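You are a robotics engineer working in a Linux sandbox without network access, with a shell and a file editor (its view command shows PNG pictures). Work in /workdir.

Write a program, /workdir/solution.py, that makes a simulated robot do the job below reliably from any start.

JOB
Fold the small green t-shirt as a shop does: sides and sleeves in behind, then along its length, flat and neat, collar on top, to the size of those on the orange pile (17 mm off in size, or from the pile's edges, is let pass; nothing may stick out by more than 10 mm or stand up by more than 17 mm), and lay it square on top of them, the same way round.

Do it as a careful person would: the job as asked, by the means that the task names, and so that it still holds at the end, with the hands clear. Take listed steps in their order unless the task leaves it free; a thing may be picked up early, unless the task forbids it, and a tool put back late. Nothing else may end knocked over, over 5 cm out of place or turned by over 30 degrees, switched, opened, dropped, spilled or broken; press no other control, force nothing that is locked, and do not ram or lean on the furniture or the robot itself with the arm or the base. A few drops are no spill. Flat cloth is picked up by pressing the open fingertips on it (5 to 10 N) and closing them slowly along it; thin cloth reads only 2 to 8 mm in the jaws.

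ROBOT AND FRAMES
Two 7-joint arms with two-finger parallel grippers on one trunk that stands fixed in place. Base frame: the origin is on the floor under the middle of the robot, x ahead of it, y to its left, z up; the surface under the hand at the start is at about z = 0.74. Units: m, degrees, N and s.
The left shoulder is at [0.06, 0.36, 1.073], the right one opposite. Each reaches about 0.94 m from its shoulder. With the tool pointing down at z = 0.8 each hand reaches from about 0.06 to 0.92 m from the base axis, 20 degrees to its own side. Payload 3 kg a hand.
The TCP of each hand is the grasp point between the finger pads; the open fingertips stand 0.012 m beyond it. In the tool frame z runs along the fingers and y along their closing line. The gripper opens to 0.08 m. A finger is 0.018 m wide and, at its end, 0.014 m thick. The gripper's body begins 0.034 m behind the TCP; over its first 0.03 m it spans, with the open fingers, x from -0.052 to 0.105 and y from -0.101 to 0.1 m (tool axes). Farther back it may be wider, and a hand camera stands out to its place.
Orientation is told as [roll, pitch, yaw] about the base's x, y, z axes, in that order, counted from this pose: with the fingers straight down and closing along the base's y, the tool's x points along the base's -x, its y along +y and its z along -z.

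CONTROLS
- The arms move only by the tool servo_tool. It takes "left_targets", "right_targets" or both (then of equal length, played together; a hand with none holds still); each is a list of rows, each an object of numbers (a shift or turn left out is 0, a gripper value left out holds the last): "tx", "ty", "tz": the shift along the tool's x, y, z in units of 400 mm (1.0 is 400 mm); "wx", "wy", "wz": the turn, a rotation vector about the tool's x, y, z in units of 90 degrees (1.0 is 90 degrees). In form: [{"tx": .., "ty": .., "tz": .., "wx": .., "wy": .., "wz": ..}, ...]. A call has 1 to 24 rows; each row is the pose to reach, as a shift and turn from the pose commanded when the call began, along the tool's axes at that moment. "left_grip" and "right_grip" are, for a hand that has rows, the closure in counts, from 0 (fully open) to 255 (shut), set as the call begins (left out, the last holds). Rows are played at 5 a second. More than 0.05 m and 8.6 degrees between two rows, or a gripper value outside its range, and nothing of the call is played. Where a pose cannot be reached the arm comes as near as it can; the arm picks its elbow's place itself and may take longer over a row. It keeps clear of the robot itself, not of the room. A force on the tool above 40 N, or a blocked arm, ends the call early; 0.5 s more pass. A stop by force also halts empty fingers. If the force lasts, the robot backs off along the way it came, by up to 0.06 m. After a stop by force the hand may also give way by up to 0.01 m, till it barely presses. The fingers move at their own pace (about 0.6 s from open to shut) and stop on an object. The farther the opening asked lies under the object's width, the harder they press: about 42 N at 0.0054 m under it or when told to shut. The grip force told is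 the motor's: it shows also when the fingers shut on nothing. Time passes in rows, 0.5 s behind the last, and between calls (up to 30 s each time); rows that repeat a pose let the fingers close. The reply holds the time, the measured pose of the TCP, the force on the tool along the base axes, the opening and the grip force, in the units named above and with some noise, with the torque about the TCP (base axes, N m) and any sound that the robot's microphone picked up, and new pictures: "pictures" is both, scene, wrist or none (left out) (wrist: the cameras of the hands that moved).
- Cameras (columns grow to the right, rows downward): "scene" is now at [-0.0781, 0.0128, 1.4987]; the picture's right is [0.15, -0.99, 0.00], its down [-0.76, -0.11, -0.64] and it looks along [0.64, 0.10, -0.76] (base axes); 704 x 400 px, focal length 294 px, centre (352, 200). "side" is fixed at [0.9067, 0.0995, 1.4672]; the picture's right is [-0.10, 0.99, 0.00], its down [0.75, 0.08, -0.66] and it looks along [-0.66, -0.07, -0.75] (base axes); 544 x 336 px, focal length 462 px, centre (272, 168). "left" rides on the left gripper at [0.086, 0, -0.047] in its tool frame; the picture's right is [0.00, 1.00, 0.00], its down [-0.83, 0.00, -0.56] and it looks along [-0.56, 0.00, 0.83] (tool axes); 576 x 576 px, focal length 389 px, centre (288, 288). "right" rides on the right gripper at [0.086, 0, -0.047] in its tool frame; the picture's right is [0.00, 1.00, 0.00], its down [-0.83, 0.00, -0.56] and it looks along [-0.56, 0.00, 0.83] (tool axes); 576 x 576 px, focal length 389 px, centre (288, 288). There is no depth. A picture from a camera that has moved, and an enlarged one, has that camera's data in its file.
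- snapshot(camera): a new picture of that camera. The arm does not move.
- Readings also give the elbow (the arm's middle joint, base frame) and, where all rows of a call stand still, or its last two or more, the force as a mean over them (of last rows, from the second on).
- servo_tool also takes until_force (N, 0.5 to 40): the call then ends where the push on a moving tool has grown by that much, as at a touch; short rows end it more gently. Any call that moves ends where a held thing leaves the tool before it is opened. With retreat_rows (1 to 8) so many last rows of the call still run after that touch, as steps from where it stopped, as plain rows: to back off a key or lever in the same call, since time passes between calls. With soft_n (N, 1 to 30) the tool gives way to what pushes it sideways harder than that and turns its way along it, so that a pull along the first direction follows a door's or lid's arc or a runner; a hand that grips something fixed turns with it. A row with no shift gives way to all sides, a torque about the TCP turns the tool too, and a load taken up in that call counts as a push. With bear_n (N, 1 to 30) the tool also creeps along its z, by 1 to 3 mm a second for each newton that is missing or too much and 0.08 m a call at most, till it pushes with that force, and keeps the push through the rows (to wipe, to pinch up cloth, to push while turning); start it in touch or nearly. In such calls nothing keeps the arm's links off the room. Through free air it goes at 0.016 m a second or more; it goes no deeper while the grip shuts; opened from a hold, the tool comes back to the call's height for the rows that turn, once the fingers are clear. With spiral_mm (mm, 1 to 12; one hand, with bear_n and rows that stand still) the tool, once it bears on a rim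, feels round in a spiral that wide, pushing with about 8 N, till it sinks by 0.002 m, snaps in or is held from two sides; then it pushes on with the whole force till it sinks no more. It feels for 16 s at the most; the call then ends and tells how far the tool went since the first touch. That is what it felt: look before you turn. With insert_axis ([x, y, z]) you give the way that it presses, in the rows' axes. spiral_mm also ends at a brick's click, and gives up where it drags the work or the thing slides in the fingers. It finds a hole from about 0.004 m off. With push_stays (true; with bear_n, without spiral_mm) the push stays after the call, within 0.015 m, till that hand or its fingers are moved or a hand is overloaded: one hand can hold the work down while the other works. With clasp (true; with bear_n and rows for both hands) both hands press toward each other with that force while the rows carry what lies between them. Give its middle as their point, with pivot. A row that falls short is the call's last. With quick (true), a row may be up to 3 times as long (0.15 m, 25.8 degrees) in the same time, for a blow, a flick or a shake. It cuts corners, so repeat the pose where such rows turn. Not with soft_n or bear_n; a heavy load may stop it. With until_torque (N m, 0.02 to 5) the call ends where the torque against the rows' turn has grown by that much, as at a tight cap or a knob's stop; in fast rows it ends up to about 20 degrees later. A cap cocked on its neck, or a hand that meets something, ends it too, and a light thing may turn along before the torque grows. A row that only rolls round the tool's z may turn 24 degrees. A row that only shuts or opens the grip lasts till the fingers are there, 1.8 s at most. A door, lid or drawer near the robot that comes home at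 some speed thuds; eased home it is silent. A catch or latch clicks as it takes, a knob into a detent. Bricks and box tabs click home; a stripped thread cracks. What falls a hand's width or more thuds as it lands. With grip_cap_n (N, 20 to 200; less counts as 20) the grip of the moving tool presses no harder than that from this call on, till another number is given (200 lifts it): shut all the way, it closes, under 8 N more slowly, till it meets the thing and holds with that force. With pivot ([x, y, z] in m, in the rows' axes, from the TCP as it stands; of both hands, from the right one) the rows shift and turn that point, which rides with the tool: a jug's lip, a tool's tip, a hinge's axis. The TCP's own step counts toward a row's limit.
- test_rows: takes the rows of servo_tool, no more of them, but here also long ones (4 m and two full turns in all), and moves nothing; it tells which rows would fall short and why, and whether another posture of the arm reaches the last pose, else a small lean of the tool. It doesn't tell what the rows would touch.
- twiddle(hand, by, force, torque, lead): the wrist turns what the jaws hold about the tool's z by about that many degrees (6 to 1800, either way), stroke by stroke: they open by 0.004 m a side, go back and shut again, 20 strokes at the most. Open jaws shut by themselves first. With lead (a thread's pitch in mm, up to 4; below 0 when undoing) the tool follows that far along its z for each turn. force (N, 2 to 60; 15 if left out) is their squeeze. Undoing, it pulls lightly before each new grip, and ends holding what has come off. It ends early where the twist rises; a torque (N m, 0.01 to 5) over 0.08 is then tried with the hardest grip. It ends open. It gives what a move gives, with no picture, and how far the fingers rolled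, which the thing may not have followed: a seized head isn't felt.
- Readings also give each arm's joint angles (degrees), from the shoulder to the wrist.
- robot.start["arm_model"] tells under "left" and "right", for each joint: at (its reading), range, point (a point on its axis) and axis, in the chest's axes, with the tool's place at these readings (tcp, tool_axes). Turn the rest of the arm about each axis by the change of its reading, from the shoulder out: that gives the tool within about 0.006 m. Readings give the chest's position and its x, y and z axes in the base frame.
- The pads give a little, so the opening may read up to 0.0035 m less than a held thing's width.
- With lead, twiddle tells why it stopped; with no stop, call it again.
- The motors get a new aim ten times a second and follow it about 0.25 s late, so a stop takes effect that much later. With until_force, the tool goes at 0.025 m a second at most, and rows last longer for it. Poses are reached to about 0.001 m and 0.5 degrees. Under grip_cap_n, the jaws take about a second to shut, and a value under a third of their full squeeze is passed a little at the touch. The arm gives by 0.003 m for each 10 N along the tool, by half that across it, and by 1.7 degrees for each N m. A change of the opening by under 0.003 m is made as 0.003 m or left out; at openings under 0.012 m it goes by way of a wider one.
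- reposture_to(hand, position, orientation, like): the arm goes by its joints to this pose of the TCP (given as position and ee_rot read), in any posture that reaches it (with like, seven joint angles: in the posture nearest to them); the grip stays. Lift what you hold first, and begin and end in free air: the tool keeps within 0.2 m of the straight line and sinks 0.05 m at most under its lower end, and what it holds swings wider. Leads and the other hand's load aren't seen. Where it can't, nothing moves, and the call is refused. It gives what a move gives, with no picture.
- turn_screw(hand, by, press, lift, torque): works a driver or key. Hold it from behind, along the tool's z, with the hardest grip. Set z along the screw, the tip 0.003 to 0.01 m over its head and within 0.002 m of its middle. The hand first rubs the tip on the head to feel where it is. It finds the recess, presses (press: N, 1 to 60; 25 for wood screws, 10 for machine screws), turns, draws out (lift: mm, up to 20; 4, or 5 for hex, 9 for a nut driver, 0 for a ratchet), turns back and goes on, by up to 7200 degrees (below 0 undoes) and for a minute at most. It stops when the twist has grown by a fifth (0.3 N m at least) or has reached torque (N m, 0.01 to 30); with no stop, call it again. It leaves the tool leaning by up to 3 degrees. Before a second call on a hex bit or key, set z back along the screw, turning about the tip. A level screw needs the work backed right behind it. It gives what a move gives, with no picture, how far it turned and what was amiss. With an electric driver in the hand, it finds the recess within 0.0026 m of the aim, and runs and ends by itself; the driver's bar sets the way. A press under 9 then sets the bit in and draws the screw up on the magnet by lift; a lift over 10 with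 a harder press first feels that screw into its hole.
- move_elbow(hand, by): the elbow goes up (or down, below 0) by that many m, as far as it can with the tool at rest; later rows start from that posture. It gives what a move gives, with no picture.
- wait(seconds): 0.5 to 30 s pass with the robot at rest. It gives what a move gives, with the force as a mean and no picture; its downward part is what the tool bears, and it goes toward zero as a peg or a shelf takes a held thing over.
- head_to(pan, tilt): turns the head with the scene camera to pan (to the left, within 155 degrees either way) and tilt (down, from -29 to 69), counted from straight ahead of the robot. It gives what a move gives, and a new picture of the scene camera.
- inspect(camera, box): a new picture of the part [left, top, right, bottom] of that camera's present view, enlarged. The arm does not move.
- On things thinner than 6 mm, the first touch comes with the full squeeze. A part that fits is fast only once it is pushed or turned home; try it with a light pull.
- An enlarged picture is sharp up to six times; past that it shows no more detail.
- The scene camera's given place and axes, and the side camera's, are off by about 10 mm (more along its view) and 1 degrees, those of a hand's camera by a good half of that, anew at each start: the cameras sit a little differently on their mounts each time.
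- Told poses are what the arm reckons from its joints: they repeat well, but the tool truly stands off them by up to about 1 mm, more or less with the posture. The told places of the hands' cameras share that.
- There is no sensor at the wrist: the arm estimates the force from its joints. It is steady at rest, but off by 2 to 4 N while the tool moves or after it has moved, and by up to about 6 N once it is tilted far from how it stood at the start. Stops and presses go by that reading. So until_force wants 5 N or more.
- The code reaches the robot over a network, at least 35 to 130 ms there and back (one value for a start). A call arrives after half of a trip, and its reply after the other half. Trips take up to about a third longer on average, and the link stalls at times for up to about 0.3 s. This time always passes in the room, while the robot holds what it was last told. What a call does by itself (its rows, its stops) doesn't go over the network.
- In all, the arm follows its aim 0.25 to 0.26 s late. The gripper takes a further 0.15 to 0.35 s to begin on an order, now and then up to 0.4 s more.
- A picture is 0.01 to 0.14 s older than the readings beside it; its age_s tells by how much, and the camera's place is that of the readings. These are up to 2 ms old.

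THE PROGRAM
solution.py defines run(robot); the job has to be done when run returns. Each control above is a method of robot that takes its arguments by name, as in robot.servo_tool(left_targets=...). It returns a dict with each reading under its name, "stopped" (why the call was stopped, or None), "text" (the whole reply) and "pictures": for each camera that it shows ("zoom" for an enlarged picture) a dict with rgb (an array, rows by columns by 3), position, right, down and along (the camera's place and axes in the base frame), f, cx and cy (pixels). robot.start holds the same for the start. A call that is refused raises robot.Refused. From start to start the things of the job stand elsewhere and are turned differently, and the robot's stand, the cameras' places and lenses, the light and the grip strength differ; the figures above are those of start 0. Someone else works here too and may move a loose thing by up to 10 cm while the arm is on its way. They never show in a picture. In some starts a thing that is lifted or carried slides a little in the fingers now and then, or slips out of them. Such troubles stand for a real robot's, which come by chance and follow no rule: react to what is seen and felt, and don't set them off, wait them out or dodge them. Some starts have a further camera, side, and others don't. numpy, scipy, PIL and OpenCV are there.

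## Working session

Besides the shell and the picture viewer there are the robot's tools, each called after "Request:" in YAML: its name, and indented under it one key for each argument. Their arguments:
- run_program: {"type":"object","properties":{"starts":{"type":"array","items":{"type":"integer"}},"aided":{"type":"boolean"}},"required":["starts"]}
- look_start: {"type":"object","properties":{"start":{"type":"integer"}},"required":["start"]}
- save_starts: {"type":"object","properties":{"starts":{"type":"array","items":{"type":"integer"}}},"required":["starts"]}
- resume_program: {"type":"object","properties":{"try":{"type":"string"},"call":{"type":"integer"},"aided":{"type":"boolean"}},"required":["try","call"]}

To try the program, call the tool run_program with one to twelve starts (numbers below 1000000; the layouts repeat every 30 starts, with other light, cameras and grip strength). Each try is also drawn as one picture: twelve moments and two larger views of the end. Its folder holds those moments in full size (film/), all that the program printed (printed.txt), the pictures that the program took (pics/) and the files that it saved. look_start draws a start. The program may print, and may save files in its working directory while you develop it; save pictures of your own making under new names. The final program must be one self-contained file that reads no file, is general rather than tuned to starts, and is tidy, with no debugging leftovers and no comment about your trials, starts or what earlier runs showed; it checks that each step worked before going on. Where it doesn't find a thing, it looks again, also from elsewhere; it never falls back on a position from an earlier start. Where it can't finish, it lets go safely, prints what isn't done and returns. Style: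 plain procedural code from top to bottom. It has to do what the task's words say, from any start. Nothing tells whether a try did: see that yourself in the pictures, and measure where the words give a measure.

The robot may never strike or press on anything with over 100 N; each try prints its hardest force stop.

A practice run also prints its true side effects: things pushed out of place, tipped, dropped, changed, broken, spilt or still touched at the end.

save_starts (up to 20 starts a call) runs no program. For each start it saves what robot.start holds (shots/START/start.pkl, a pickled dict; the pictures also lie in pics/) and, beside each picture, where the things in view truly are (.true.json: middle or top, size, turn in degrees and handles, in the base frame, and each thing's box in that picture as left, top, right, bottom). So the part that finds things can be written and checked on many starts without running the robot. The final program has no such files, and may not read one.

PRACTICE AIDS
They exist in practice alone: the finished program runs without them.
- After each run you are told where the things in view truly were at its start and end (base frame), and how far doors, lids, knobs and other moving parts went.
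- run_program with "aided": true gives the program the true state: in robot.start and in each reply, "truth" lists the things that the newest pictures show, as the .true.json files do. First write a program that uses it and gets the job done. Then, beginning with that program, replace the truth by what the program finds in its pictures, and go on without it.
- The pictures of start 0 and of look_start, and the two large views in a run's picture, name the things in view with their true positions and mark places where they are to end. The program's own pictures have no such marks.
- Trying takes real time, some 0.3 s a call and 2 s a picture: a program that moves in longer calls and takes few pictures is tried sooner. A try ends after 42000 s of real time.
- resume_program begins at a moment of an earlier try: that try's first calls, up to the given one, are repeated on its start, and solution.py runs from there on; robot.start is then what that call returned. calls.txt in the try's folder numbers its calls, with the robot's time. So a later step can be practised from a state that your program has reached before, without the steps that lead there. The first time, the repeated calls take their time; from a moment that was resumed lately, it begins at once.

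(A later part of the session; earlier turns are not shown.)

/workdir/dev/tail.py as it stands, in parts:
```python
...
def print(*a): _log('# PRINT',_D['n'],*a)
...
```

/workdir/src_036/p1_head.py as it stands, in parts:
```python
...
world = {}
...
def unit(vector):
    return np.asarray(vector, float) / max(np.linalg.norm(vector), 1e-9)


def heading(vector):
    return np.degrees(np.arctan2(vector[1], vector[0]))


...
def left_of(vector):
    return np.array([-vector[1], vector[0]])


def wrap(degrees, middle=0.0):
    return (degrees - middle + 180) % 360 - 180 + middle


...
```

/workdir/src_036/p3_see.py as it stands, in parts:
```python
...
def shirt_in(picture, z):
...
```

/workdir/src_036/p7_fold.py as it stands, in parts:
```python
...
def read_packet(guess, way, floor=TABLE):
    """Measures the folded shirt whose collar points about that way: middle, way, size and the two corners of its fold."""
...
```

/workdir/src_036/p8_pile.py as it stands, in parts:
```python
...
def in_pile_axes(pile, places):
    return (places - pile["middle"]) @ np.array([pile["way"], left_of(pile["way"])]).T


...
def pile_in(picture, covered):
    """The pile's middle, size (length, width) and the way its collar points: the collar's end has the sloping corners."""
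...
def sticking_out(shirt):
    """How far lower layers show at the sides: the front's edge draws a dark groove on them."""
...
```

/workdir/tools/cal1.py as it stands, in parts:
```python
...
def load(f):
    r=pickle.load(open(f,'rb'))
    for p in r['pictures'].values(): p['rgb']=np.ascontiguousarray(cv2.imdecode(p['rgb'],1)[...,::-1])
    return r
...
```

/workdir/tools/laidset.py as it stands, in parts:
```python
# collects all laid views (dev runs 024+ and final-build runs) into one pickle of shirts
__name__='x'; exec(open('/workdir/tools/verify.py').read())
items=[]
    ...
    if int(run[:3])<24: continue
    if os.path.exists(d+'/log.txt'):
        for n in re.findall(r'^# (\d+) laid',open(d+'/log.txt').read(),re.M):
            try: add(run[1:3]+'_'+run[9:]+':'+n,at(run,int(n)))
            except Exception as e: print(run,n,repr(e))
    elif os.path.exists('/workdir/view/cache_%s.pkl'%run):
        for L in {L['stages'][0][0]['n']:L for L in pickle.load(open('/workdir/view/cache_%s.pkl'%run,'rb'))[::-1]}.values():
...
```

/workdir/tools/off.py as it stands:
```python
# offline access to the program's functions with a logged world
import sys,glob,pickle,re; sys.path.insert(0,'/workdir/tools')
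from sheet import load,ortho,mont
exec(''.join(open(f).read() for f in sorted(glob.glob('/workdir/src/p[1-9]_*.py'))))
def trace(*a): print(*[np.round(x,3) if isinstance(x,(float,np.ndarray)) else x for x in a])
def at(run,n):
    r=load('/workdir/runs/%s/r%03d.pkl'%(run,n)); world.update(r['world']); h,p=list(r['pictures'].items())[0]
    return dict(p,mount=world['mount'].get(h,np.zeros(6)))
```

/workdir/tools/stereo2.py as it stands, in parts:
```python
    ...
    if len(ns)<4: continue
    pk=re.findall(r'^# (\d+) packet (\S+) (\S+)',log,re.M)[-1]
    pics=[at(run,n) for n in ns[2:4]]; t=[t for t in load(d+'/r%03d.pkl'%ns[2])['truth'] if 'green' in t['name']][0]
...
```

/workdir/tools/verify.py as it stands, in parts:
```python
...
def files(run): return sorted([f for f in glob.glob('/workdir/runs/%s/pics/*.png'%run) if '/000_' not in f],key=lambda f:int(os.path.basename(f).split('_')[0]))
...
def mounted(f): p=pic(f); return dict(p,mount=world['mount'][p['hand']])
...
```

View /workdir/view/s36a.png

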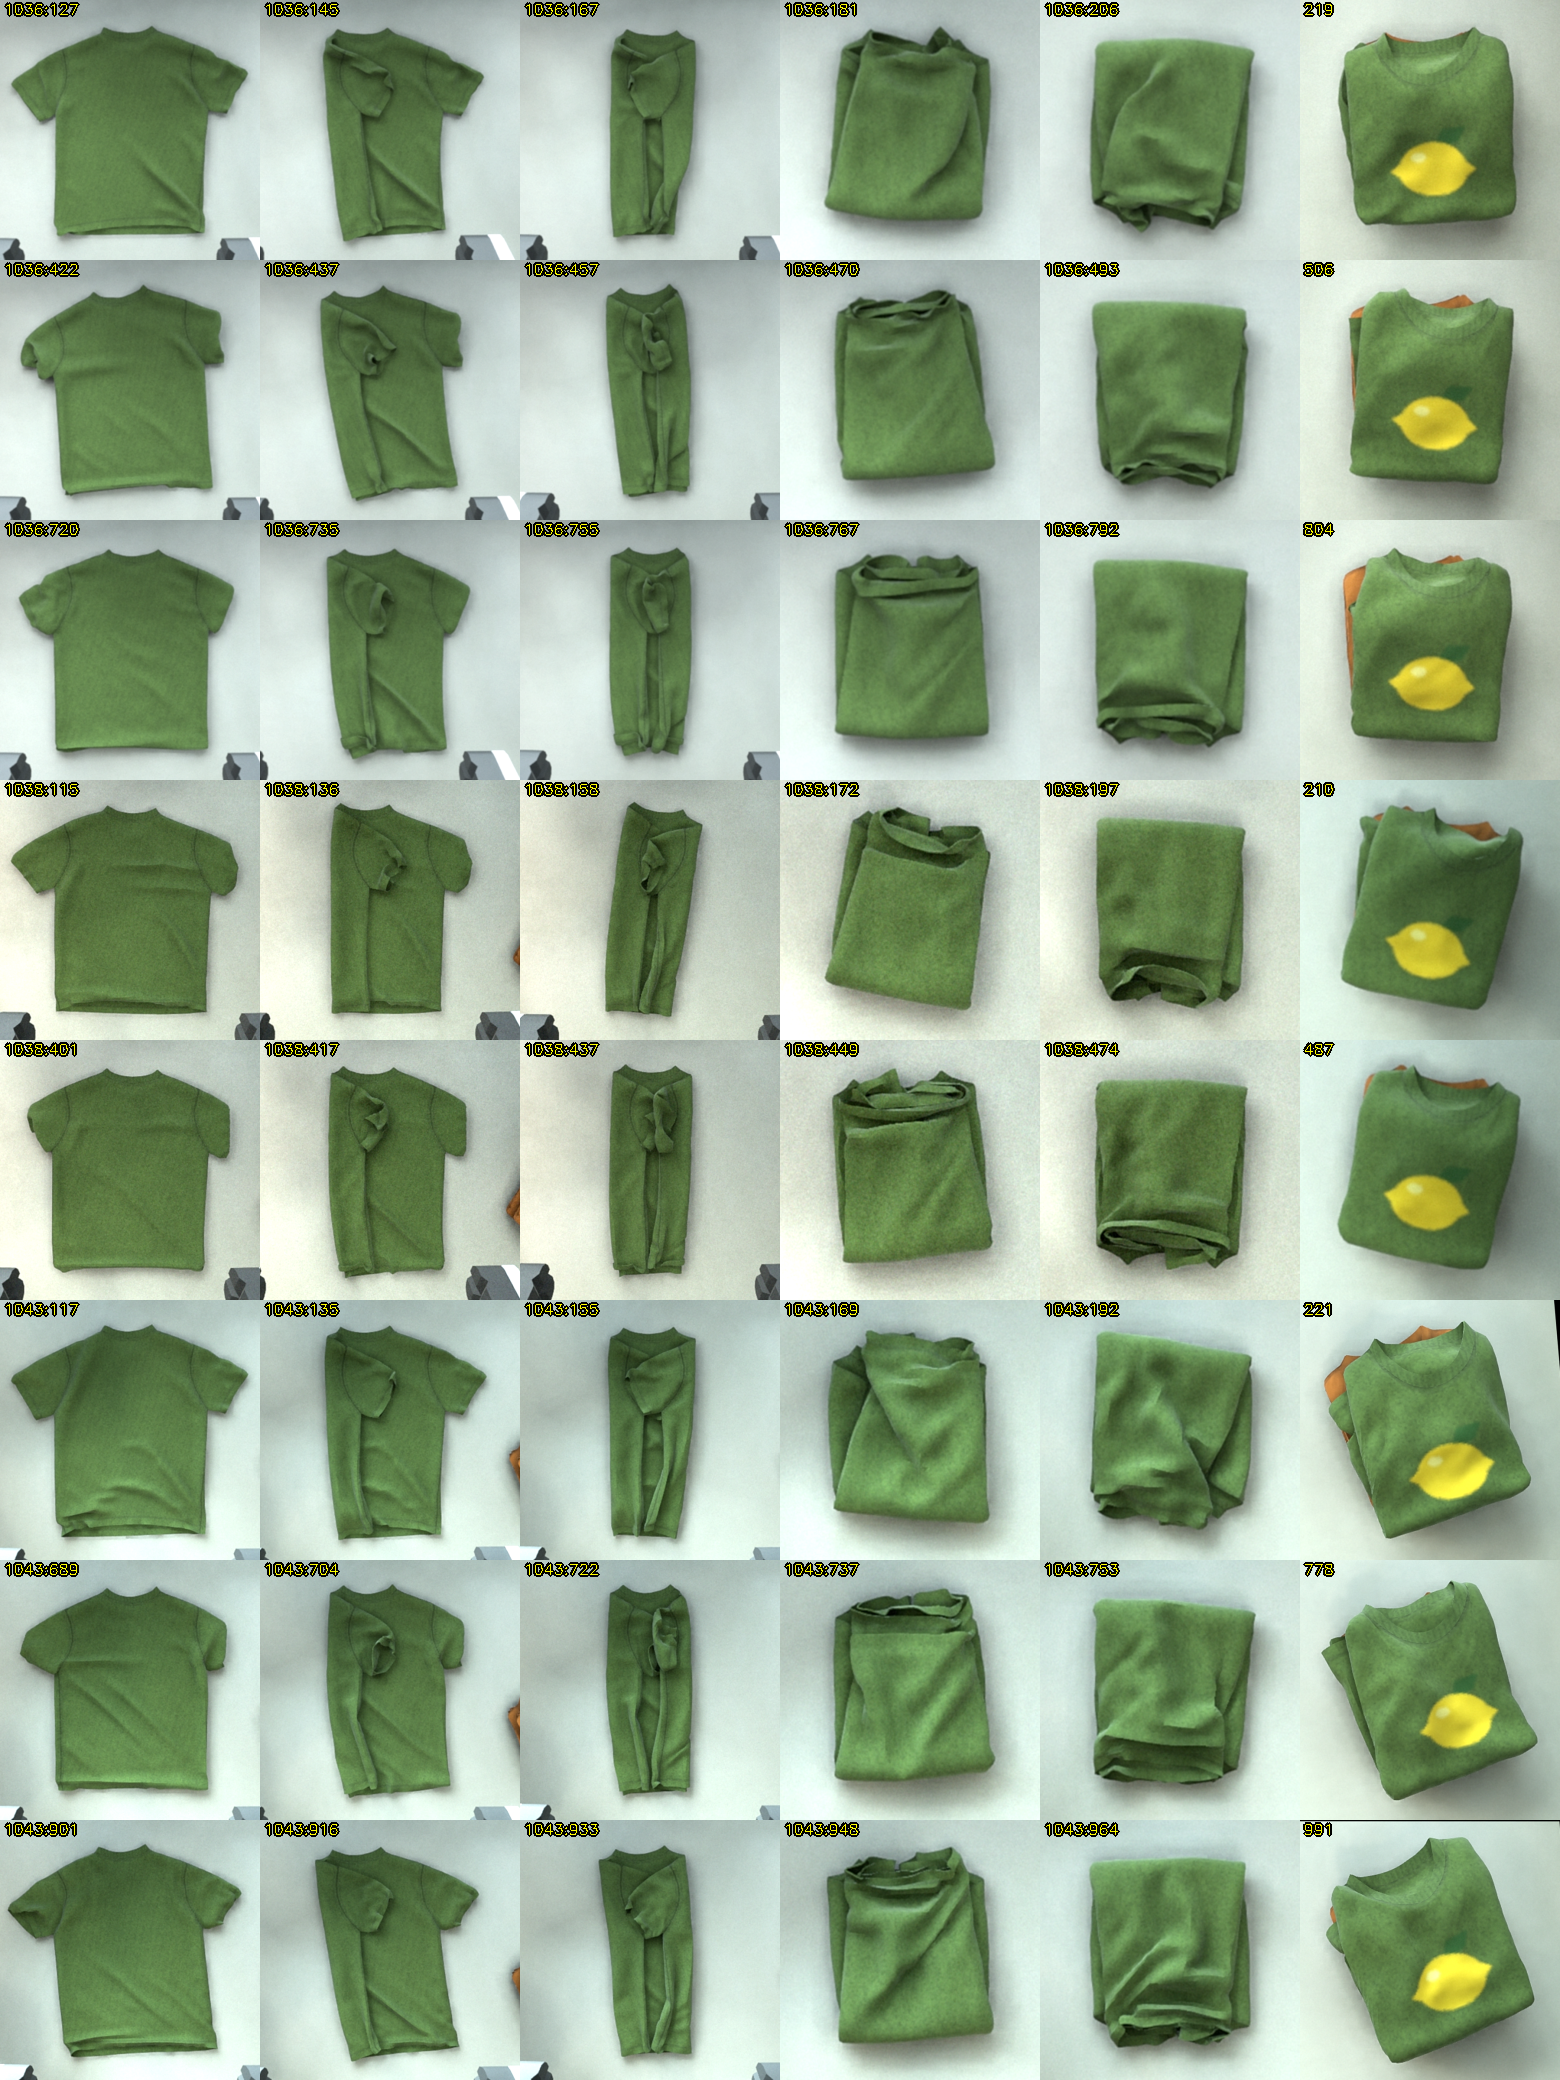

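```bash
cd /workdir && cat > tools/layset.py <<'E'
# for every laying: the pile as measured before it, the last face-down packet view and the laid view
__name__='x'; exec(open('/workdir/tools/verify.py').read())
def packet_from(p,way,floor):
    global find_shirt
    find_shirt=lambda g,z,h: shirt_in(p,z)
    s=read_packet(None,way,floor); del s['mask']; return s
out='/workdir/view/layset.pkl'; items=pickle.load(open(out,'rb')) if os.path.exists(out) else []; done={i['run'] for i in items}
for d in sorted(glob.glob('/workdir/runs/0[234]*_start*')):
    run=d.split('/')[-1]
    if int(run[:3])<27 or run in done: continue
    if os.path.exists(d+'/log.txt'):
        log=open(d+'/log.txt').read(); k=0
        for m in re.finditer(r'^# (\d+) laid',log,re.M):
            try:
                before=log[:m.start()]; i=before.rindex('pinch_pair<lay_on_pile'); n=int(re.findall(r'^# (\d+) packet',before[:i],re.M)[-1])
                p=at(run,int(m[1])); pile=world['pile']; laid=packet_from(p,pile['way'],0.782)
                down=packet_from(at(run,n),np.array([-1.,0]),0.74); k=len(re.findall(r'^# \d+ attempt',before,re.M))
                items.append(dict(run=run,name=run[9:]+':'+m[1],att=k,pile=pile,laid=laid,down=down,pinch=eval(re.findall(r'^# \d+ pinch (\S+)',before,re.M)[-1])))
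            except Exception as e: print(run,m[1],repr(e))
    elif os.path.exists('/workdir/view/cache_%s.pkl'%run):
        Ls=sorted({L['stages'][0][0]['n']:L for L in pickle.load(open('/workdir/view/cache_%s.pkl'%run,'rb'))[::-1]}.items())
        for k,(_,L) in enumerate(Ls):
            try:
                world.update(L['world']); pd=L['stages'][-1][0]
                f=[f for f in files(run) if int(os.path.basename(f).split('_')[0])<pd['n']][-1]
                pile=pile_in(mounted(f),False)
                items.append(dict(run=run,name=run[9:]+':%d'%L['laid']['n'],att=k+1,pile=pile,laid=packet_from(L['laid'],pile['way'],0.782),down=packet_from(pd,np.array([-1.,0]),0.74),pinch=[0,0]))
            except Exception as e: print(run,k,repr(e))
pickle.dump(items,open(out,'wb')); print(len(items))
E
python tools/layset.py; cat > tools/skew.py <<'E'
__name__='x'; exec(open('/workdir/tools/verify.py').read())
items=pickle.load(open('/workdir/view/layset.pkl','rb'))
def sides(q,a):
    m=np.abs(q[:,0]-a)<0.008; return np.array([np.median(q[m&(q[:,1]>0),1]),np.median(q[m&(q[:,1]<0),1])])*1e3
R=[]
for it in items:
    if not re.match(sys.argv[1] if len(sys.argv)>1 else '',it['run']): continue
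    pile,laid,down=it['pile'],it['laid'],it['down']; L=int(it['run'][9:])%30
    q=in_pile_axes(pile,laid['points']); c=in_pile_axes(pile,np.array(laid['corners']))
    fa=wrap(heading(c[0]-c[1])-90); s0,s1=sides(q,-0.075),sides(q,0.072)
    dc=np.array(down['corners']); fr=dict(middle=dc.mean(0),way=-left_of(unit(dc[0]-dc[1]))); qd=in_pile_axes(fr,down['points']); d1=sides(qd,0.17)
    r=[it['att'],L,pile['middle'][0],pile['middle'][1],heading(pile['way']),fa,s0.mean(),s1.mean(),np.ptp(s0),np.ptp(s1),-d1.mean(),np.ptp(d1),sticking_out(laid)*1e3,-q[:,0].min()*1e3,q[:,0].max()*1e3,np.ptp(q[:,1])*1e3,wrap(heading(fr['way'])-180)]
    R.append(r); print('%-10s A%d L%-2d pile %.2f %.2f %3.0f | foldang %4.1f mid %3.0f %3.0f w %3.0f %3.0f | down skew %3.0f w %3.0f | out %2.0f | ends %3.0f %3.0f W %3.0f dh %3.0f'%(it['name'],*r),np.round(np.array(it['pinch'])*1e3,1) if it['pinch'][0] else '')
R=np.array(R); np.set_printoptions(precision=1,suppress=True,linewidth=200); R=R[R[:,1]!=14]
for nm,m in(('first',R[:,0]<=1),('later',R[:,0]>1)): print(nm,m.sum(),np.nanmean(R[m],0)[5:],'\n     sd',np.nanstd(R[m],0)[5:])
np.save('/workdir/view/R.npy',R)
E
python tools/skew.py 2>/dev/null
```

```text
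83
214:180    A1 L4  pile 0.64 -0.27  16 | foldang  4.8 mid   7  11 w 172 169 | down skew   5 w 163 | out  0 | ends 116 109 W 182 dh  -3 [6.8 5.8]
218:204    A1 L8  pile 0.70 -0.21  25 | foldang -0.6 mid   5  -3 w 188 200 | down skew   7 w 178 | out  9 | ends 110 126 W 207 dh  -2 [8. 6.]
218:489    A2 L8  pile 0.71 -0.20  24 | foldang  0.8 mid   3   2 w 169 186 | down skew  16 w 168 | out  0 | ends 110 119 W 194 dh   2 [8.3 6. ]
221:150    A1 L11 pile 0.62 -0.25  -3 | foldang -1.2 mid  -1  -2 w 174 179 | down skew  -8 w 171 | out  3 | ends 117 114 W 181 dh  -2 [6.1 6.4]
227:200    A1 L17 pile 0.58 -0.36  24 | foldang -1.5 mid   1 -10 w 186 197 | down skew  -3 w 183 | out  0 | ends 114 117 W 203 dh  -5 [6.5 6.1]
227:432    A2 L17 pile 0.58 -0.36  25 | foldang  1.7 mid   0  -8 w 183 177 | down skew  -6 w 177 | out  0 | ends 115 117 W 190 dh  -6 [8.4 6.1]
229:159    A1 L19 pile 0.73 -0.18  19 | foldang -1.8 mid   3  -2 w 180 187 | down skew   2 w 178 | out  0 | ends 119 120 W 190 dh  -3 [6.8 6.1]
233:171    A1 L23 pile 0.52 -0.23  21 | foldang -0.7 mid   3   1 w 176 193 | down skew   5 w 177 | out  0 | ends 113 125 W 193 dh  -2 [6.5 8.1]
235:189    A1 L25 pile 0.67 -0.28  27 | foldang -0.2 mid   8  15 w 173 165 | down skew  13 w 166 | out  0 | ends 116 107 W 181 dh   1 [6.6 5.9]
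239:173    A1 L29 pile 0.67 -0.19   9 | foldang  1.8 mid   8  12 w 181 180 | down skew  15 w 173 | out  6 | ends 114 116 W 187 dh   2 [7.2 6.8]
266:524    A2 L26 pile 0.73 -0.11   8 | foldang -0.6 mid   1   5 w 181 187 | down skew   6 w 179 | out  4 | ends 116 114 W 196 dh   1 [6.  5.6]
281:202    A1 L11 pile 0.62 -0.25  -4 | foldang  1.8 mid   6   1 w 183 191 | down skew   4 w 181 | out 22 | ends 114 112 W 197 dh  -2 [7.2 7.2]
296:197    A1 L26 pile 0.73 -0.11   7 | foldang  0.3 mid  -1   2 w 171 186 | down skew  -4 w 178 | out  3 | ends 115 111 W 190 dh   1 [7.9 6.5]
301:280    A1 L1  pile 0.63 -0.24   7 | foldang  3.4 mid  -3   3 w 164 167 | down skew   2 w 158 | out  0 | ends 113 116 W 174 dh   1 [8.3 6.9]
326:194    A1 L26 pile 0.73 -0.10   7 | foldang -0.6 mid   0 -10 w 178 177 | down skew  -7 w 172 | out  3 | ends 118 112 W 191 dh  -2 [6.5 7.9]
332:190    A1 L2  pile 0.66 -0.20   6 | foldang  0.4 mid   1   6 w 176 183 | down skew   3 w 165 | out  0 | ends 113 119 W 186 dh  -3 [6.6 6.8]
344:254    A1 L14 pile 0.79 -0.14  20 | foldang -0.1 mid  -2 -14 w 172 196 | down skew  -1 w 185 | out  0 | ends 107 117 W 198 dh   3 [7.5 6.3]
356:193    A1 L26 pile 0.73 -0.10   7 | foldang  0.3 mid   7   5 w 181 182 | down skew  18 w 188 | out  4 | ends 114 112 W 190 dh   3 [7.4 6.2]
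240:226    A1 L0  pile 0.53 -0.31 -11 | foldang  0.5 mid  -4 -11 w 181 181 | down skew -12 w 178 | out  3 | ends 117 116 W 189 dh  -7 [6.7 6.7]
243:189    A1 L3  pile 0.51 -0.30 -13 | foldang -2.7 mid   3 -10 w 175 183 | down skew   2 w 174 | out  3 | ends 114 113 W 192 dh  -5 [7.  7.8]
246:215    A1 L6  pile 0.68 -0.27  30 | foldang  0.5 mid   1  -6 w 175 170 | down skew   6 w 169 | out  0 | ends 114 112 W 182 dh  -1 [7.7 5.8]
250:180    A1 L10 pile 0.62 -0.28  11 | foldang  1.0 mid   5   4 w 184 185 | down skew  -4 w 173 | out  0 | ends 113 112 W 189 dh  -3 [6.1 7.2]
250:374    A2 L10 pile 0.62 -0.28  11 | foldang  0.9 mid   7  -2 w 181 187 | down skew  12 w 179 | out  0 | ends 110 121 W 194 dh   1 [6.5 5.8]
251:151    A1 L11 pile 0.62 -0.25  -4 | foldang  2.9 mid   2   1 w 185 195 | down skew  -7 w 182 | out  0 | ends 119 117 W 200 dh  -3 [6.2 5.7]
259:193    A1 L19 pile 0.73 -0.18  21 | foldang -2.7 mid  -2 -14 w 177 179 | down skew   0 w 176 | out  3 | ends 105 120 W 194 dh  -3 [8.2 6.6]
386:211    A1 L26 pile 0.73 -0.11   7 | foldang -1.0 mid   7   1 w 183 200 | down skew  14 w 191 | out  3 | ends 107 118 W 205 dh  -1 [6.  5.6]
416:211    A1 L26 pile 0.73 -0.09   9 | foldang -2.8 mid  -1 -11 w 179 182 | down skew   1 w 171 | out  0 | ends 114 113 W 195 dh  -3 [6.8 6.6]
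524:203    A1 L14 pile 0.78 -0.15  26 | foldang -3.1 mid  -2 -19 w 171 187 | down skew  -4 w 162 | out 10 | ends  99 119 W 197 dh  -3 [6.5 6.5]
554:185    A1 L14 pile 0.78 -0.15  26 | foldang -2.6 mid  -1 -14 w 183 180 | down skew  -1 w 157 | out  0 | ends 106 127 W 198 dh  -5 [5.9 7.3]
494:370    A1 L14 pile 0.79 -0.16  24 | foldang  9.1 mid   2  -8 w 195 192 | down skew   9 w 162 | out 10 | ends 128 113 W 211 dh   7 [5.3 5.7]
245:187    A1 L5  pile 0.62 -0.23   1 | foldang -0.5 mid   1  -4 w 176 183 | down skew  -2 w 168 | out  3 | ends 116 113 W 189 dh  -5 [7. 7.]
247:193    A1 L7  pile 0.57 -0.35  16 | foldang -4.4 mid  -1 -12 w 187 196 | down skew -14 w 183 | out 17 | ends 114 121 W 204 dh  -7 [5.4 5.8]
249:208    A1 L9  pile 0.65 -0.22  11 | foldang -1.8 mid   0 -14 w 176 176 | down skew  -4 w 169 | out  0 | ends 110 120 W 192 dh  -6 [7.2 6.2]
252:188    A1 L12 pile 0.58 -0.32 -160 | foldang -1.4 mid   2   6 w 183 178 | down skew  -5 w 175 | out  4 | ends 113 122 W 186 dh  -6 [7.5 8.7]
255:192    A1 L15 pile 0.55 -0.25   9 | foldang  0.6 mid  -0  -1 w 169 174 | down skew   5 w 166 | out  0 | ends 113 116 W 182 dh  -1 [7.3 7. ]
311:195    A1 L11 pile 0.62 -0.25  -4 | foldang  2.9 mid  -0  -6 w 189 190 | down skew -13 w 168 | out  3 | ends 116 113 W 201 dh   6 [6.  5.8]
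446:221    A1 L26 pile 0.73 -0.10   7 | foldang  3.2 mid   2  -1 w 176 169 | down skew   8 w 168 | out  0 | ends 113 115 W 181 dh   3 [8.7 7.2]
476:203    A1 L26 pile 0.73 -0.10   9 | foldang  0.1 mid   0   1 w 185 181 | down skew  -2 w 169 | out  0 | ends 116 120 W 191 dh  -1 [5.9 6.6]
584:245    A1 L14 pile 0.78 -0.14  23 | foldang  1.0 mid  -4 -10 w 185 182 | down skew  -5 w 163 | out 12 | ends 108 120 W 193 dh  -2 [4.6 7.4]
614:208    A1 L14 pile 0.78 -0.14  25 | foldang  0.4 mid  -1  -4 w 183 190 | down skew  -8 w 155 | out  9 | ends 109 113 W 193 dh  -1 [7.2 6.9]
674:221    A1 L14 pile 0.78 -0.15  26 | foldang 16.0 mid  -1   4 w 190 185 | down skew   5 w 165 | out  0 | ends 135 120 W 201 dh   0 [5.6 5.8]
1020:221   A1 L0  pile 0.53 -0.31 -11 | foldang  1.3 mid   3   4 w 186 181 | down skew  -6 w 178 | out  3 | ends 111 121 W 191 dh  -4 
1021:198   A1 L1  pile 0.63 -0.24   7 | foldang  0.7 mid   6  13 w 180 186 | down skew   4 w 173 | out  0 | ends 112 108 W 194 dh  -4 
1021:457   A2 L1  pile 0.63 -0.25   8 | foldang  2.1 mid  -2  -9 w 173 177 | down skew   1 w 172 | out  3 | ends 112 113 W 185 dh  -2 
1022:217   A1 L2  pile 0.65 -0.22   7 | foldang -0.4 mid  -3 -10 w 179 185 | down skew  -8 w 174 | out  0 | ends 115 107 W 194 dh  -5 
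1023:246   A1 L3  pile 0.51 -0.30 -12 | foldang -0.2 mid   5   4 w 171 180 | down skew   9 w 162 | out 11 | ends 111 109 W 183 dh  -4 
1023:550   A2 L3  pile 0.50 -0.31 -11 | foldang -0.9 mid  -3 -15 w 160 153 | down skew  -7 w 157 | out 17 | ends 118 112 W 180 dh  -5 
1023:806   A3 L3  pile 0.51 -0.29 -14 | foldang -3.6 mid  -2 -20 w 176 167 | down skew -10 w 158 | out 14 | ends 111 109 W 192 dh   1 
1024:207   A1 L4  pile 0.64 -0.26  17 | foldang  2.2 mid   4   4 w 185 196 | down skew   1 w 182 | out  3 | ends 111 111 W 198 dh  -2 
1025:236   A1 L5  pile 0.62 -0.23   2 | foldang  1.0 mid  -1  -4 w 184 188 | down skew  -9 w 178 | out  3 | ends 114 119 W 202 dh  -5 
1025:492   A2 L5  pile 0.64 -0.21   4 | foldang  0.2 mid   1 -14 w 170 168 | down skew  -4 w 163 | out 22 | ends 115 115 W 201 dh   4 
1025:725   A3 L5  pile 0.62 -0.22  -1 | foldang -1.9 mid   4  -2 w 175 182 | down skew  -5 w 176 | out  3 | ends 112 105 W 187 dh  -2 
1026:243   A1 L6  pile 0.67 -0.26  30 | foldang -1.3 mid   1  -3 w 178 179 | down skew  -2 w 169 | out  0 | ends 102 120 W 183 dh  -5 
1027:214   A1 L7  pile 0.57 -0.36  20 | foldang  0.8 mid   2  -4 w 185 190 | down skew  -6 w 181 | out  0 | ends 111 121 W 195 dh  -4 
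1028:216   A1 L8  pile 0.70 -0.21  25 | foldang  2.3 mid  -3  -5 w 178 179 | down skew   4 w 168 | out  0 | ends 117 122 W 182 dh  -2 
1028:496   A2 L8  pile 0.72 -0.19  22 | foldang  0.1 mid   3   7 w 175 175 | down skew   4 w 175 | out  0 | ends 121 113 W 181 dh  -4 
1029:203   A1 L9  pile 0.66 -0.20   9 | foldang  1.3 mid   3   7 w 171 175 | down skew  12 w 173 | out  0 | ends 116 107 W 186 dh   1 
1030:212   A1 L10 pile 0.61 -0.29  13 | foldang -1.2 mid   2   1 w 179 187 | down skew  -5 w 174 | out  0 | ends 114 113 W 193 dh  -4 
1031:207   A1 L11 pile 0.62 -0.25  -4 | foldang  0.3 mid   3   6 w 178 191 | down skew   4 w 181 | out  3 | ends 122 120 W 194 dh   2 
1031:459   A2 L11 pile 0.62 -0.25  -3 | foldang -2.7 mid   5  -1 w 173 168 | down skew  13 w 177 | out 12 | ends 113 107 W 184 dh   7 
1031:718   A3 L11 pile 0.62 -0.25  -4 | foldang -0.7 mid  -3   2 w 166 174 | down skew -14 w 167 | out  0 | ends 117 105 W 182 dh  -6 
1032:211   A1 L12 pile 0.58 -0.32  20 | foldang  3.1 mid  -0  -8 w 180 182 | down skew  -6 w 173 | out  0 | ends 117 111 W 191 dh  -5 
1033:207   A1 L13 pile 0.61 -0.35  19 | foldang  3.2 mid   1  -5 w 180 172 | down skew -14 w 168 | out  0 | ends 121 107 W 188 dh  -7 
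1034:310   A1 L14 pile 0.78 -0.15  27 | foldang -1.3 mid  -1 -11 w 189 196 | down skew   8 w 165 | out  0 | ends 110 115 W 203 dh   2 
1034:1042  A2 L14 pile 0.77 -0.15  31 | foldang  4.9 mid   0 -14 w 198 202 | down skew  -6 w 154 | out  3 | ends 118 113 W 216 dh  -3 
1034:1490  A3 L14 pile 0.78 -0.15  31 | foldang  2.0 mid  -1 -19 w 192 191 | down skew  -2 w 160 | out  3 | ends 110 124 W 210 dh   3 
1034:1801  A4 L14 pile 0.80 -0.16  23 | foldang  0.4 mid   2 -10 w 184 199 | down skew   5 w 147 | out  3 | ends 109 117 W 206 dh  -1 
1035:242   A1 L15 pile 0.55 -0.25   9 | foldang  2.0 mid   2   9 w 176 185 | down skew   5 w 170 | out  0 | ends 112 121 W 194 dh  -2 
1036:219   A1 L16 pile 0.51 -0.35 -178 | foldang  3.3 mid  -1   4 w 188 186 | down skew   2 w 170 | out 10 | ends 107 116 W 200 dh  -2 
1036:506   A2 L16 pile 0.52 -0.34 -179 | foldang -8.1 mid  10   0 w 182 174 | down skew  -7 w 156 | out 11 | ends 111 113 W 188 dh  -2 
1036:804   A3 L16 pile 0.52 -0.34 -179 | foldang -6.0 mid  20   6 w 168 170 | down skew -11 w 165 | out  0 | ends 113 111 W 187 dh  -4 
1037:210   A1 L17 pile 0.59 -0.36  24 | foldang  0.1 mid   3  -5 w 177 180 | down skew  -3 w 171 | out  3 | ends 112 118 W 187 dh  -4 
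1037:481   A2 L17 pile 0.58 -0.36  24 | foldang  0.5 mid  -3  -5 w 180 190 | down skew  -8 w 174 | out  0 | ends 116 113 W 193 dh  -7 
1038:210   A1 L18 pile 0.60 -0.21 -11 | foldang  0.4 mid  -1  22 w 173 146 | down skew -12 w 161 | out 10 | ends 114 105 W 191 dh  -4 
1038:487   A2 L18 pile 0.60 -0.20 -10 | foldang -2.5 mid  -1  -6 w 178 174 | down skew  -1 w 162 | out  0 | ends 116 103 W 186 dh  -2 
1039:256   A1 L19 pile 0.73 -0.18  20 | foldang -0.1 mid  -1  -6 w 175 184 | down skew   6 w 171 | out  0 | ends 111 128 W 187 dh  -2 
1039:526   A2 L19 pile 0.75 -0.18  17 | foldang  1.6 mid  -4 -10 w 166 174 | down skew   5 w 166 | out  0 | ends 115 122 W 180 dh   3 
1040:216   A1 L20 pile 0.59 -0.27   5 | foldang  0.5 mid   5   2 w 185 179 | down skew  -1 w 170 | out  0 | ends 118 111 W 187 dh  -3 
1041:255   A1 L21 pile 0.63 -0.30  22 | foldang -0.3 mid   3   1 w 179 183 | down skew  -2 w 163 | out  3 | ends 116 117 W 190 dh  -5 
1042:244   A1 L22 pile 0.54 -0.30  -3 | foldang  1.1 mid   1   1 w 177 183 | down skew   7 w 170 | out  3 | ends 115 114 W 186 dh  -1 
1043:221   A1 L23 pile 0.52 -0.23  22 | foldang -2.1 mid  -4 -17 w 180 164 | down skew -18 w 168 | out 12 | ends 117 108 W 201 dh -10 
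1043:778   A2 L23 pile 0.52 -0.23  22 | foldang -0.8 mid  -2  -0 w 180 194 | down skew  -3 w 164 | out 22 | ends 108 115 W 196 dh  -5 
1043:991   A3 L23 pile 0.52 -0.23  22 | foldang  2.4 mid  -3  -5 w 186 184 | down skew  -2 w 177 | out  3 | ends 110 119 W 200 dh   1 
first 53 [  0.4   1.7  -0.7 179.  181.9  -0.3 172.8   2.9 113.9 115.3 191.   -2.7] 
     sd [1.8 3.  7.8 5.4 9.7 7.8 6.7 4.5 3.6 5.3 7.1 2.8]
later 19 [ -0.9   1.6  -4.  174.9 176.9  -1.1 169.2   5.8 113.6 112.9 189.3  -1.3] 
     sd [2.7 5.8 7.2 6.8 9.6 8.2 7.5 7.7 3.2 5.2 6.4 3.7]
```

```bash
cd /workdir && grep -E '^# [0-9]+ pile' runs/033_start252/log.txt runs/026_start197/log.txt | head; tail -12 runs/033_start252/solution.py | cut -c1-200; grep -l -i -E 'flip|-way' dev/*.py; python - <<'E'
import glob,re
for f in sorted(glob.glob('runs/0[23]*_start*/log.txt')):
    if int(f[5:8])<24: continue
    log=open(f).read(); i=log.find(' look '); m=re.findall(r'^# \d+ pile (\S+) (\S+) (\S+) (\S+) (\S+)',log[:i],re.M)
    if m:
        b=sorted(eval(m[-1][3])); 
        if abs(float(m[-1][1]))>90 or b[2]+b[3]-b[0]-b[1]<0.016: print(f,int(f.split('start')[1].split('/')[0])%30,m[-1])
E
```

```text
runs/033_start252/log.txt:# 32 pile [0.5822,-0.3194] -160.9 [0.2235,0.1865] [0.0173,0.0227,0.0187,0.018] True
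runs/033_start252/log.txt:# 156 pile [0.5822,-0.3199] -160.2 [0.2218,0.1859] [0.0162,0.0278,0.0184,0.017] True
runs/033_start252/log.txt:# 190 pile [0.579,-0.3228] -159.7 [0.2463,0.1963] [0.0253,0.0217,0.0157,0.0089] True
runs/026_start197/log.txt:# 32 pile [0.6166,-0.4183] -158.4 [0.2192,0.1878] [0.0147,0.0246,0.0203,0.0158] True
runs/026_start197/log.txt:# 123 pile [0.615,-0.4205] -159 [0.2192,0.1851] [0.0152,0.0242,0.0181,0.0166] True
runs/026_start197/log.txt:# 226 pile [0.6151,-0.4208] -159 [0.2192,0.1849] [0.0153,0.0228,0.0178,0.0169] True
runs/026_start197/log.txt:# 228 pile [0.6126,-0.4234] -158.3 [0.2241,0.1888] [0.0174,0.0114,0.0185,0.0189] True
runs/026_start197/log.txt:# 234 pile [0.5873,-0.3599] -155.5 [0.2199,0.1864] [0.0152,0.023,0.0195,0.0169] True
runs/026_start197/log.txt:# 283 pile [0.5874,-0.3605] -155.1 [0.2197,0.1866] [0.0147,0.0241,0.0197,0.017] True
runs/026_start197/log.txt:# 285 pile [0.5881,-0.3592] -154.9 [0.2192,0.1892] [0.015,0.0176,0.0205,0.017] True
    try: (experiment if 'experiment' in globals() else _run)(_Proxy(robot))
    except Exception: _log('# EXC',_tb.format_exc())
    _log('# END')
_fl=fold_and_lay; _fs=find_shirt
def fold_and_lay():
    _D['att']=_D.get('att',0)+1; trace('attempt',_D['att'])
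    return _fl()
def find_shirt(*a,**k):
    if world['reading']['time']>CAP: raise RuntimeError('dev time cap')
    return _fs(*a,**k)
CAP=1100
CAP=680
runs/024_start120/log.txt 0 ('[0.5355,-0.3071]', '-9.809', '[0.2249,0.1824]', '[0.0116,0.0239,0.0176,0.0149]', 'True')
runs/024_start121/log.txt 1 ('[0.6324,-0.3344]', '-2.488', '[0.2225,0.1834]', '[0.0123,0.0197,0.0171,0.0159]', 'True')
runs/024_start123/log.txt 3 ('[0.4854,-0.3753]', '-22.06', '[0.2212,0.1811]', '[0.0116,0.0201,0.0173,0.0155]', 'True')
runs/024_start124/log.txt 4 ('[0.6432,-0.2613]', '17.77', '[0.2228,0.1842]', '[0.0164,0.0126,0.0193,0.0179]', 'True')
runs/024_start126/log.txt 6 ('[0.7019,-0.4552]', '-10.06', '[0.2233,0.1845]', '[0.0119,0.0203,0.0174,0.0154]', 'True')
runs/024_start127/log.txt 7 ('[0.5957,-0.4258]', '12.98', '[0.2228,0.1855]', '[0.0169,0.0134,0.0209,0.0165]', 'True')
runs/024_start131/log.txt 11 ('[0.621,-0.2443]', '-3.87', '[0.2234,0.1845]', '[0.0113,0.0197,0.0193,0.0165]', 'True')
runs/024_start134/log.txt 14 ('[0.798,-0.3636]', '-14.21', '[0.2223,0.1839]', '[0.0123,0.0201,0.0174,0.0151]', 'True')
runs/024_start136/log.txt 16 ('[0.4883,-0.4709]', '-17.39', '[0.2232,0.1838]', '[0.0121,0.0207,0.0176,0.0151]', 'True')
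runs/024_start139/log.txt 19 ('[0.737,-0.3441]', '-14.41', '[0.2236,0.1845]', '[0.0122,0.0205,0.0175,0.0157]', 'True')
runs/024_start143/log.txt 23 ('[0.5181,-0.2253]', '21.63', '[0.2208,0.1827]', '[0.0157,0.0122,0.0185,0.0167]', 'True')
runs/024_start146/log.txt 26 ('[0.7119,-0.2304]', '-19.5', '[0.2226,0.1841]', '[0.0124,0.0204,0.0175,0.0153]', 'True')
runs/025_start152/log.txt 2 ('[0.5997,-0.4]', '-32.76', '[0.2218,0.1852]', '[0.0121,0.0189,0.017,0.0168]', 'True')
runs/025_start155/log.txt 5 ('[0.5953,-0.3536]', '-23.67', '[0.221,0.1822]', '[0.0157,0.019,0.0163,0.0158]', 'True')
runs/025_start158/log.txt 8 ('[0.7056,-0.4109]', '-17.17', '[0.2243,0.1853]', '[0.0116,0.0202,0.0178,0.0158]', 'True')
runs/025_start159/log.txt 9 ('[0.6504,-0.3359]', '-14.82', '[0.2218,0.1835]', '[0.0156,0.0193,0.0172,0.0157]', 'True')
runs/025_start160/log.txt 10 ('[0.6137,-0.4113]', '-11.29', '[0.2196,0.1852]', '[0.0128,0.0187,0.0161,0.0159]', 'True')
runs/025_start161/log.txt 11 ('[0.6185,-0.2458]', '-3.873', '[0.221,0.1845]', '[0.0157,0.0182,0.0195,0.0176]', 'True')
runs/025_start162/log.txt 12 ('[0.5823,-0.3191]', '20.12', '[0.2229,0.1836]', '[0.0151,0.0134,0.0211,0.0175]', 'True')
runs/025_start164/log.txt 14 ('[0.7985,-0.363]', '-14.29', '[0.223,0.1847]', '[0.0116,0.0188,0.0175,0.0164]', 'True')
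runs/025_start165/log.txt 15 ('[0.5465,-0.2518]', '8.821', '[0.2216,0.1835]', '[0.0155,0.0132,0.0188,0.0166]', 'True')
runs/025_start168/log.txt 18 ('[0.5652,-0.3015]', '-26.9', '[0.2228,0.1833]', '[0.012,0.0219,0.0165,0.0155]', 'True')
runs/025_start170/log.txt 20 ('[0.5716,-0.3866]', '-22.75', '[0.2234,0.1854]', '[0.0124,0.0203,0.0166,0.0169]', 'True')
runs/025_start171/log.txt 21 ('[0.6502,-0.4128]', '1.047', '[0.2209,0.1859]', '[0.0165,0.0127,0.0187,0.0169]', 'True')
runs/026_start188/log.txt 8 ('[0.7056,-0.4122]', '-16.12', '[0.2256,0.1859]', '[0.0135,0.0202,0.0173,0.0156]', 'True')
runs/026_start193/log.txt 13 ('[0.612,-0.3485]', '19.86', '[0.2244,0.1861]', '[0.0159,0.0127,0.0194,0.0168]', 'True')
runs/026_start194/log.txt 14 ('[0.7989,-0.3635]', '-13.69', '[0.227,0.1879]', '[0.0121,0.0199,0.0175,0.0159]', 'True')
runs/026_start197/log.txt 17 ('[0.6166,-0.4183]', '-158.4', '[0.2192,0.1878]', '[0.0147,0.0246,0.0203,0.0158]', 'True')
runs/026_start202/log.txt 22 ('[0.5113,-0.4063]', '-23.82', '[0.2258,0.186]', '[0.011,0.0206,0.0183,0.0161]', 'True')
runs/026_start203/log.txt 23 ('[0.5163,-0.2277]', '21.67', '[0.2208,0.1842]', '[0.0155,0.0136,0.0182,0.016]', 'True')
runs/026_start204/log.txt 24 ('[0.6603,-0.3013]', '-10.14', '[0.2261,0.1882]', '[0.0119,0.0188,0.0183,0.0165]', 'True')
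runs/026_start205/log.txt 25 ('[0.7027,-0.4116]', '4.207', '[0.2263,0.1879]', '[0.0156,0.0119,0.0195,0.017]', 'True')
runs/026_start206/log.txt 26 ('[0.7124,-0.2291]', '-19.45', '[0.225,0.1861]', '[0.0114,0.0196,0.0175,0.0155]', 'True')
runs/026_start207/log.txt 27 ('[0.5887,-0.3321]', '27.19', '[0.2271,0.1867]', '[0.0156,0.016,0.0211,0.0174]', 'True')
runs/026_start208/log.txt 28 ('[0.6403,-0.3638]', '0.', '[0.2236,0.1865]', '[0.0159,0.0125,0.0189,0.0174]', 'True')
runs/026_start209/log.txt 29 ('[0.6698,-0.2883]', '-9.935', '[0.2251,0.1877]', '[0.0119,0.0189,0.0182,0.0164]', 'True')
runs/027_start214/log.txt 4 ('[0.6419,-0.2623]', '18.08', '[0.2229,0.1852]', '[0.0154,0.0117,0.0181,0.0177]', 'True')
runs/027_start218/log.txt 8 ('[0.706,-0.4116]', '-16.26', '[0.2272,0.1877]', '[0.0122,0.0209,0.0176,0.0153]', 'True')
runs/027_start221/log.txt 11 ('[0.6178,-0.2469]', '-3.869', '[0.2247,0.1868]', '[0.0129,0.0184,0.0193,0.0175]', 'True')
runs/027_start224/log.txt 14 ('[0.7982,-0.3633]', '-14.99', '[0.2244,0.1858]', '[0.011,0.018,0.0174,0.0166]', 'True')
runs/027_start227/log.txt 17 ('[0.6131,-0.4217]', '21.89', '[0.2255,0.1883]', '[0.0161,0.0143,0.0215,0.0164]', 'True')
runs/027_start229/log.txt 19 ('[0.7368,-0.3453]', '-13.67', '[0.2263,0.1869]', '[0.0136,0.0204,0.0175,0.0153]', 'True')
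runs/027_start233/log.txt 23 ('[0.5181,-0.225]', '21.39', '[0.226,0.1876]', '[0.0162,0.0148,0.0189,0.0168]', 'True')
runs/027_start235/log.txt 25 ('[0.7023,-0.4116]', '4.488', '[0.2257,0.1875]', '[0.0156,0.0122,0.0196,0.0169]', 'True')
runs/027_start236/log.txt 26 ('[0.712,-0.2288]', '-19.65', '[0.2258,0.1862]', '[0.0122,0.0206,0.0175,0.015]', 'True')
runs/027_start239/log.txt 29 ('[0.6682,-0.2883]', '-10.04', '[0.2241,0.1865]', '[0.0113,0.0184,0.0184,0.0165]', 'True')
runs/027_start254/log.txt 14 ('[0.7981,-0.3624]', '-14.79', '[0.224,0.1846]', '[0.0127,0.0189,0.0171,0.016]', 'True')
runs/027_start266/log.txt 26 ('[0.7125,-0.2286]', '-19.6', '[0.2253,0.1866]', '[0.0117,0.0192,0.0172,0.0157]', 'True')
runs/030_start281/log.txt 11 ('[0.6205,-0.2451]', '-3.745', '[0.2262,0.1886]', '[0.0117,0.0186,0.0191,0.0173]', 'True')
runs/030_start284/log.txt 14 ('[0.8017,-0.3618]', '-14.39', '[0.2243,0.1806]', '[0.0197,0.0197,0.0172,0.0145]', 'True')
runs/030_start296/log.txt 26 ('[0.712,-0.2301]', '-19.97', '[0.2243,0.1861]', '[0.0138,0.0191,0.0175,0.0159]', 'True')
runs/030_start301/log.txt 1 ('[0.6305,-0.3343]', '-3.26', '[0.224,0.1864]', '[0.0133,0.0183,0.0168,0.0168]', 'True')
runs/030_start314/log.txt 14 ('[0.7989,-0.3636]', '-14.04', '[0.2265,0.1865]', '[0.0121,0.0209,0.0173,0.0153]', 'True')
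runs/030_start326/log.txt 26 ('[0.7103,-0.2294]', '-19.93', '[0.2256,0.1864]', '[0.0113,0.0199,0.0175,0.0153]', 'True')
runs/030_start332/log.txt 2 ('[0.5994,-0.3995]', '-32.86', '[0.2253,0.189]', '[0.0124,0.0189,0.0167,0.0169]', 'True')
runs/030_start344/log.txt 14 ('[0.8,-0.3611]', '-14.83', '[0.2269,0.187]', '[0.0121,0.0194,0.0178,0.0165]', 'True')
runs/030_start356/log.txt 26 ('[0.712,-0.2284]', '-19.98', '[0.2254,0.1871]', '[0.0127,0.0192,0.0172,0.0156]', 'True')
runs/030_start374/log.txt 14 ('[0.7993,-0.364]', '-14.4', '[0.2241,0.1857]', '[0.0131,0.0185,0.0171,0.0162]', 'True')
runs/030_start404/log.txt 14 ('[0.7984,-0.3637]', '-14.06', '[0.2242,0.1846]', '[0.0105,0.0196,0.0168,0.0158]', 'True')
runs/030_start434/log.txt 14 ('[0.797,-0.3641]', '-14.15', '[0.2224,0.1834]', '[0.0139,0.0186,0.0167,0.0156]', 'True')
runs/031_start240/log.txt 0 ('[0.5347,-0.3048]', '-11.82', '[0.2294,0.1883]', '[0.0127,0.0214,0.0183,0.0172]', 'True')
runs/031_start243/log.txt 3 ('[0.485,-0.3746]', '-22.49', '[0.2234,0.1846]', '[0.0117,0.0191,0.0174,0.0166]', 'True')
runs/031_start246/log.txt 6 ('[0.7004,-0.4584]', '-10.1', '[0.2252,0.1867]', '[0.0122,0.0197,0.0173,0.0158]', 'True')
runs/031_start250/log.txt 10 ('[0.6142,-0.4122]', '-11.77', '[0.2229,0.1896]', '[0.0135,0.0194,0.0164,0.0159]', 'True')
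runs/031_start251/log.txt 11 ('[0.6187,-0.2461]', '-4.106', '[0.2244,0.1873]', '[0.0111,0.0183,0.0196,0.0178]', 'True')
runs/031_start259/log.txt 19 ('[0.7357,-0.3457]', '-13.52', '[0.2239,0.1855]', '[0.0147,0.0192,0.0166,0.0152]', 'True')
runs/031_start386/log.txt 26 ('[0.712,-0.2294]', '-19.65', '[0.2258,0.187]', '[0.012,0.0204,0.0175,0.0152]', 'True')
runs/031_start416/log.txt 26 ('[0.7121,-0.2283]', '-19.36', '[0.2259,0.1872]', '[0.0127,0.0204,0.0172,0.0151]', 'True')
runs/031_start464/log.txt 14 ('[0.7994,-0.3626]', '-14', '[0.2247,0.1838]', '[0.0137,0.0193,0.0171,0.0156]', 'True')
runs/031_start494/log.txt 14 ('[0.7989,-0.3629]', '-14.22', '[0.2249,0.1855]', '[0.0136,0.0191,0.0175,0.016]', 'True')
runs/031_start524/log.txt 14 ('[0.7989,-0.3637]', '-13.79', '[0.2256,0.1861]', '[0.0138,0.02,0.0169,0.0154]', 'True')
runs/031_start554/log.txt 14 ('[0.7984,-0.3627]', '-14.07', '[0.2261,0.1875]', '[0.0121,0.0195,0.0171,0.0156]', 'True')
runs/033_start245/log.txt 5 ('[0.5937,-0.3545]', '-24.4', '[0.226,0.187]', '[0.0114,0.0191,0.0164,0.0163]', 'True')
runs/033_start247/log.txt 7 ('[0.5972,-0.4263]', '12.97', '[0.2264,0.1893]', '[0.0171,0.0127,0.0213,0.0165]', 'True')
runs/033_start249/log.txt 9 ('[0.6493,-0.3357]', '-14.04', '[0.224,0.1856]', '[0.0118,0.0195,0.0174,0.0151]', 'True')
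runs/033_start252/log.txt 12 ('[0.5822,-0.3194]', '-160.9', '[0.2235,0.1865]', '[0.0173,0.0227,0.0187,0.018]', 'True')
runs/033_start255/log.txt 15 ('[0.5468,-0.2502]', '9.142', '[0.2249,0.1866]', '[0.0162,0.0136,0.0196,0.0168]', 'True')
runs/033_start311/log.txt 11 ('[0.6201,-0.2453]', '-4.54', '[0.2252,0.1879]', '[0.0138,0.0181,0.0198,0.0188]', 'True')
runs/033_start446/log.txt 26 ('[0.7106,-0.2296]', '-19.43', '[0.2247,0.186]', '[0.0124,0.0204,0.0173,0.0152]', 'True')
runs/033_start476/log.txt 26 ('[0.711,-0.2303]', '-19.35', '[0.2255,0.1864]', '[0.0124,0.0203,0.0172,0.015]', 'True')
runs/033_start584/log.txt 14 ('[0.7981,-0.3613]', '-14.38', '[0.2258,0.1863]', '[0.0117,0.0198,0.0173,0.0156]', 'True')
runs/033_start614/log.txt 14 ('[0.7993,-0.3624]', '-13.67', '[0.2249,0.1835]', '[0.0145,0.0203,0.0171,0.015]', 'True')
runs/033_start644/log.txt 14 ('[0.7983,-0.3626]', '-14.22', '[0.226,0.1864]', '[0.0119,0.0207,0.0171,0.0153]', 'True')
runs/033_start674/log.txt 14 ('[0.7996,-0.3627]', '-14.75', '[0.2259,0.1877]', '[0.0119,0.0193,0.0172,0.0162]', 'True')
runs/034_start704/log.txt 14 ('[0.7878,-0.3682]', '-17.58', '[0.2253,0.1896]', '[0.0116,0.0184,0.0193,0.0187]', 'True')
runs/034_start716/log.txt 26 ('[0.7387,-0.2442]', '-19.97', '[0.2282,0.1868]', '[0.0111,0.0214,0.0174,0.016]', 'True')
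runs/034_start734/log.txt 14 ('[0.8055,-0.3488]', '-11.28', '[0.2275,0.1872]', '[0.0119,0.0217,0.0175,0.0158]', 'True')
runs/034_start746/log.txt 26 ('[0.7356,-0.2336]', '-15.33', '[0.2271,0.186]', '[0.0138,0.0224,0.0176,0.0148]', 'True')
runs/034_start764/log.txt 14 ('[0.842,-0.3515]', '0.', '[0.2291,0.186]', '[0.0145,0.0123,0.0235,0.0173]', 'True')
runs/034_start776/log.txt 26 ('[0.7902,-0.228]', '-1.194', '[0.2293,0.1862]', '[0.0133,0.0235,0.0171,0.0152]', 'True')
runs/034_start794/log.txt 14 ('[0.7952,-0.3527]', '-17.36', '[0.2272,0.1884]', '[0.0123,0.0215,0.0204,0.0162]', 'True')
runs/034_start806/log.txt 26 ('[0.7314,-0.2401]', '-16.7', '[0.228,0.1865]', '[0.0121,0.0218,0.0168,0.0151]', 'True')
```

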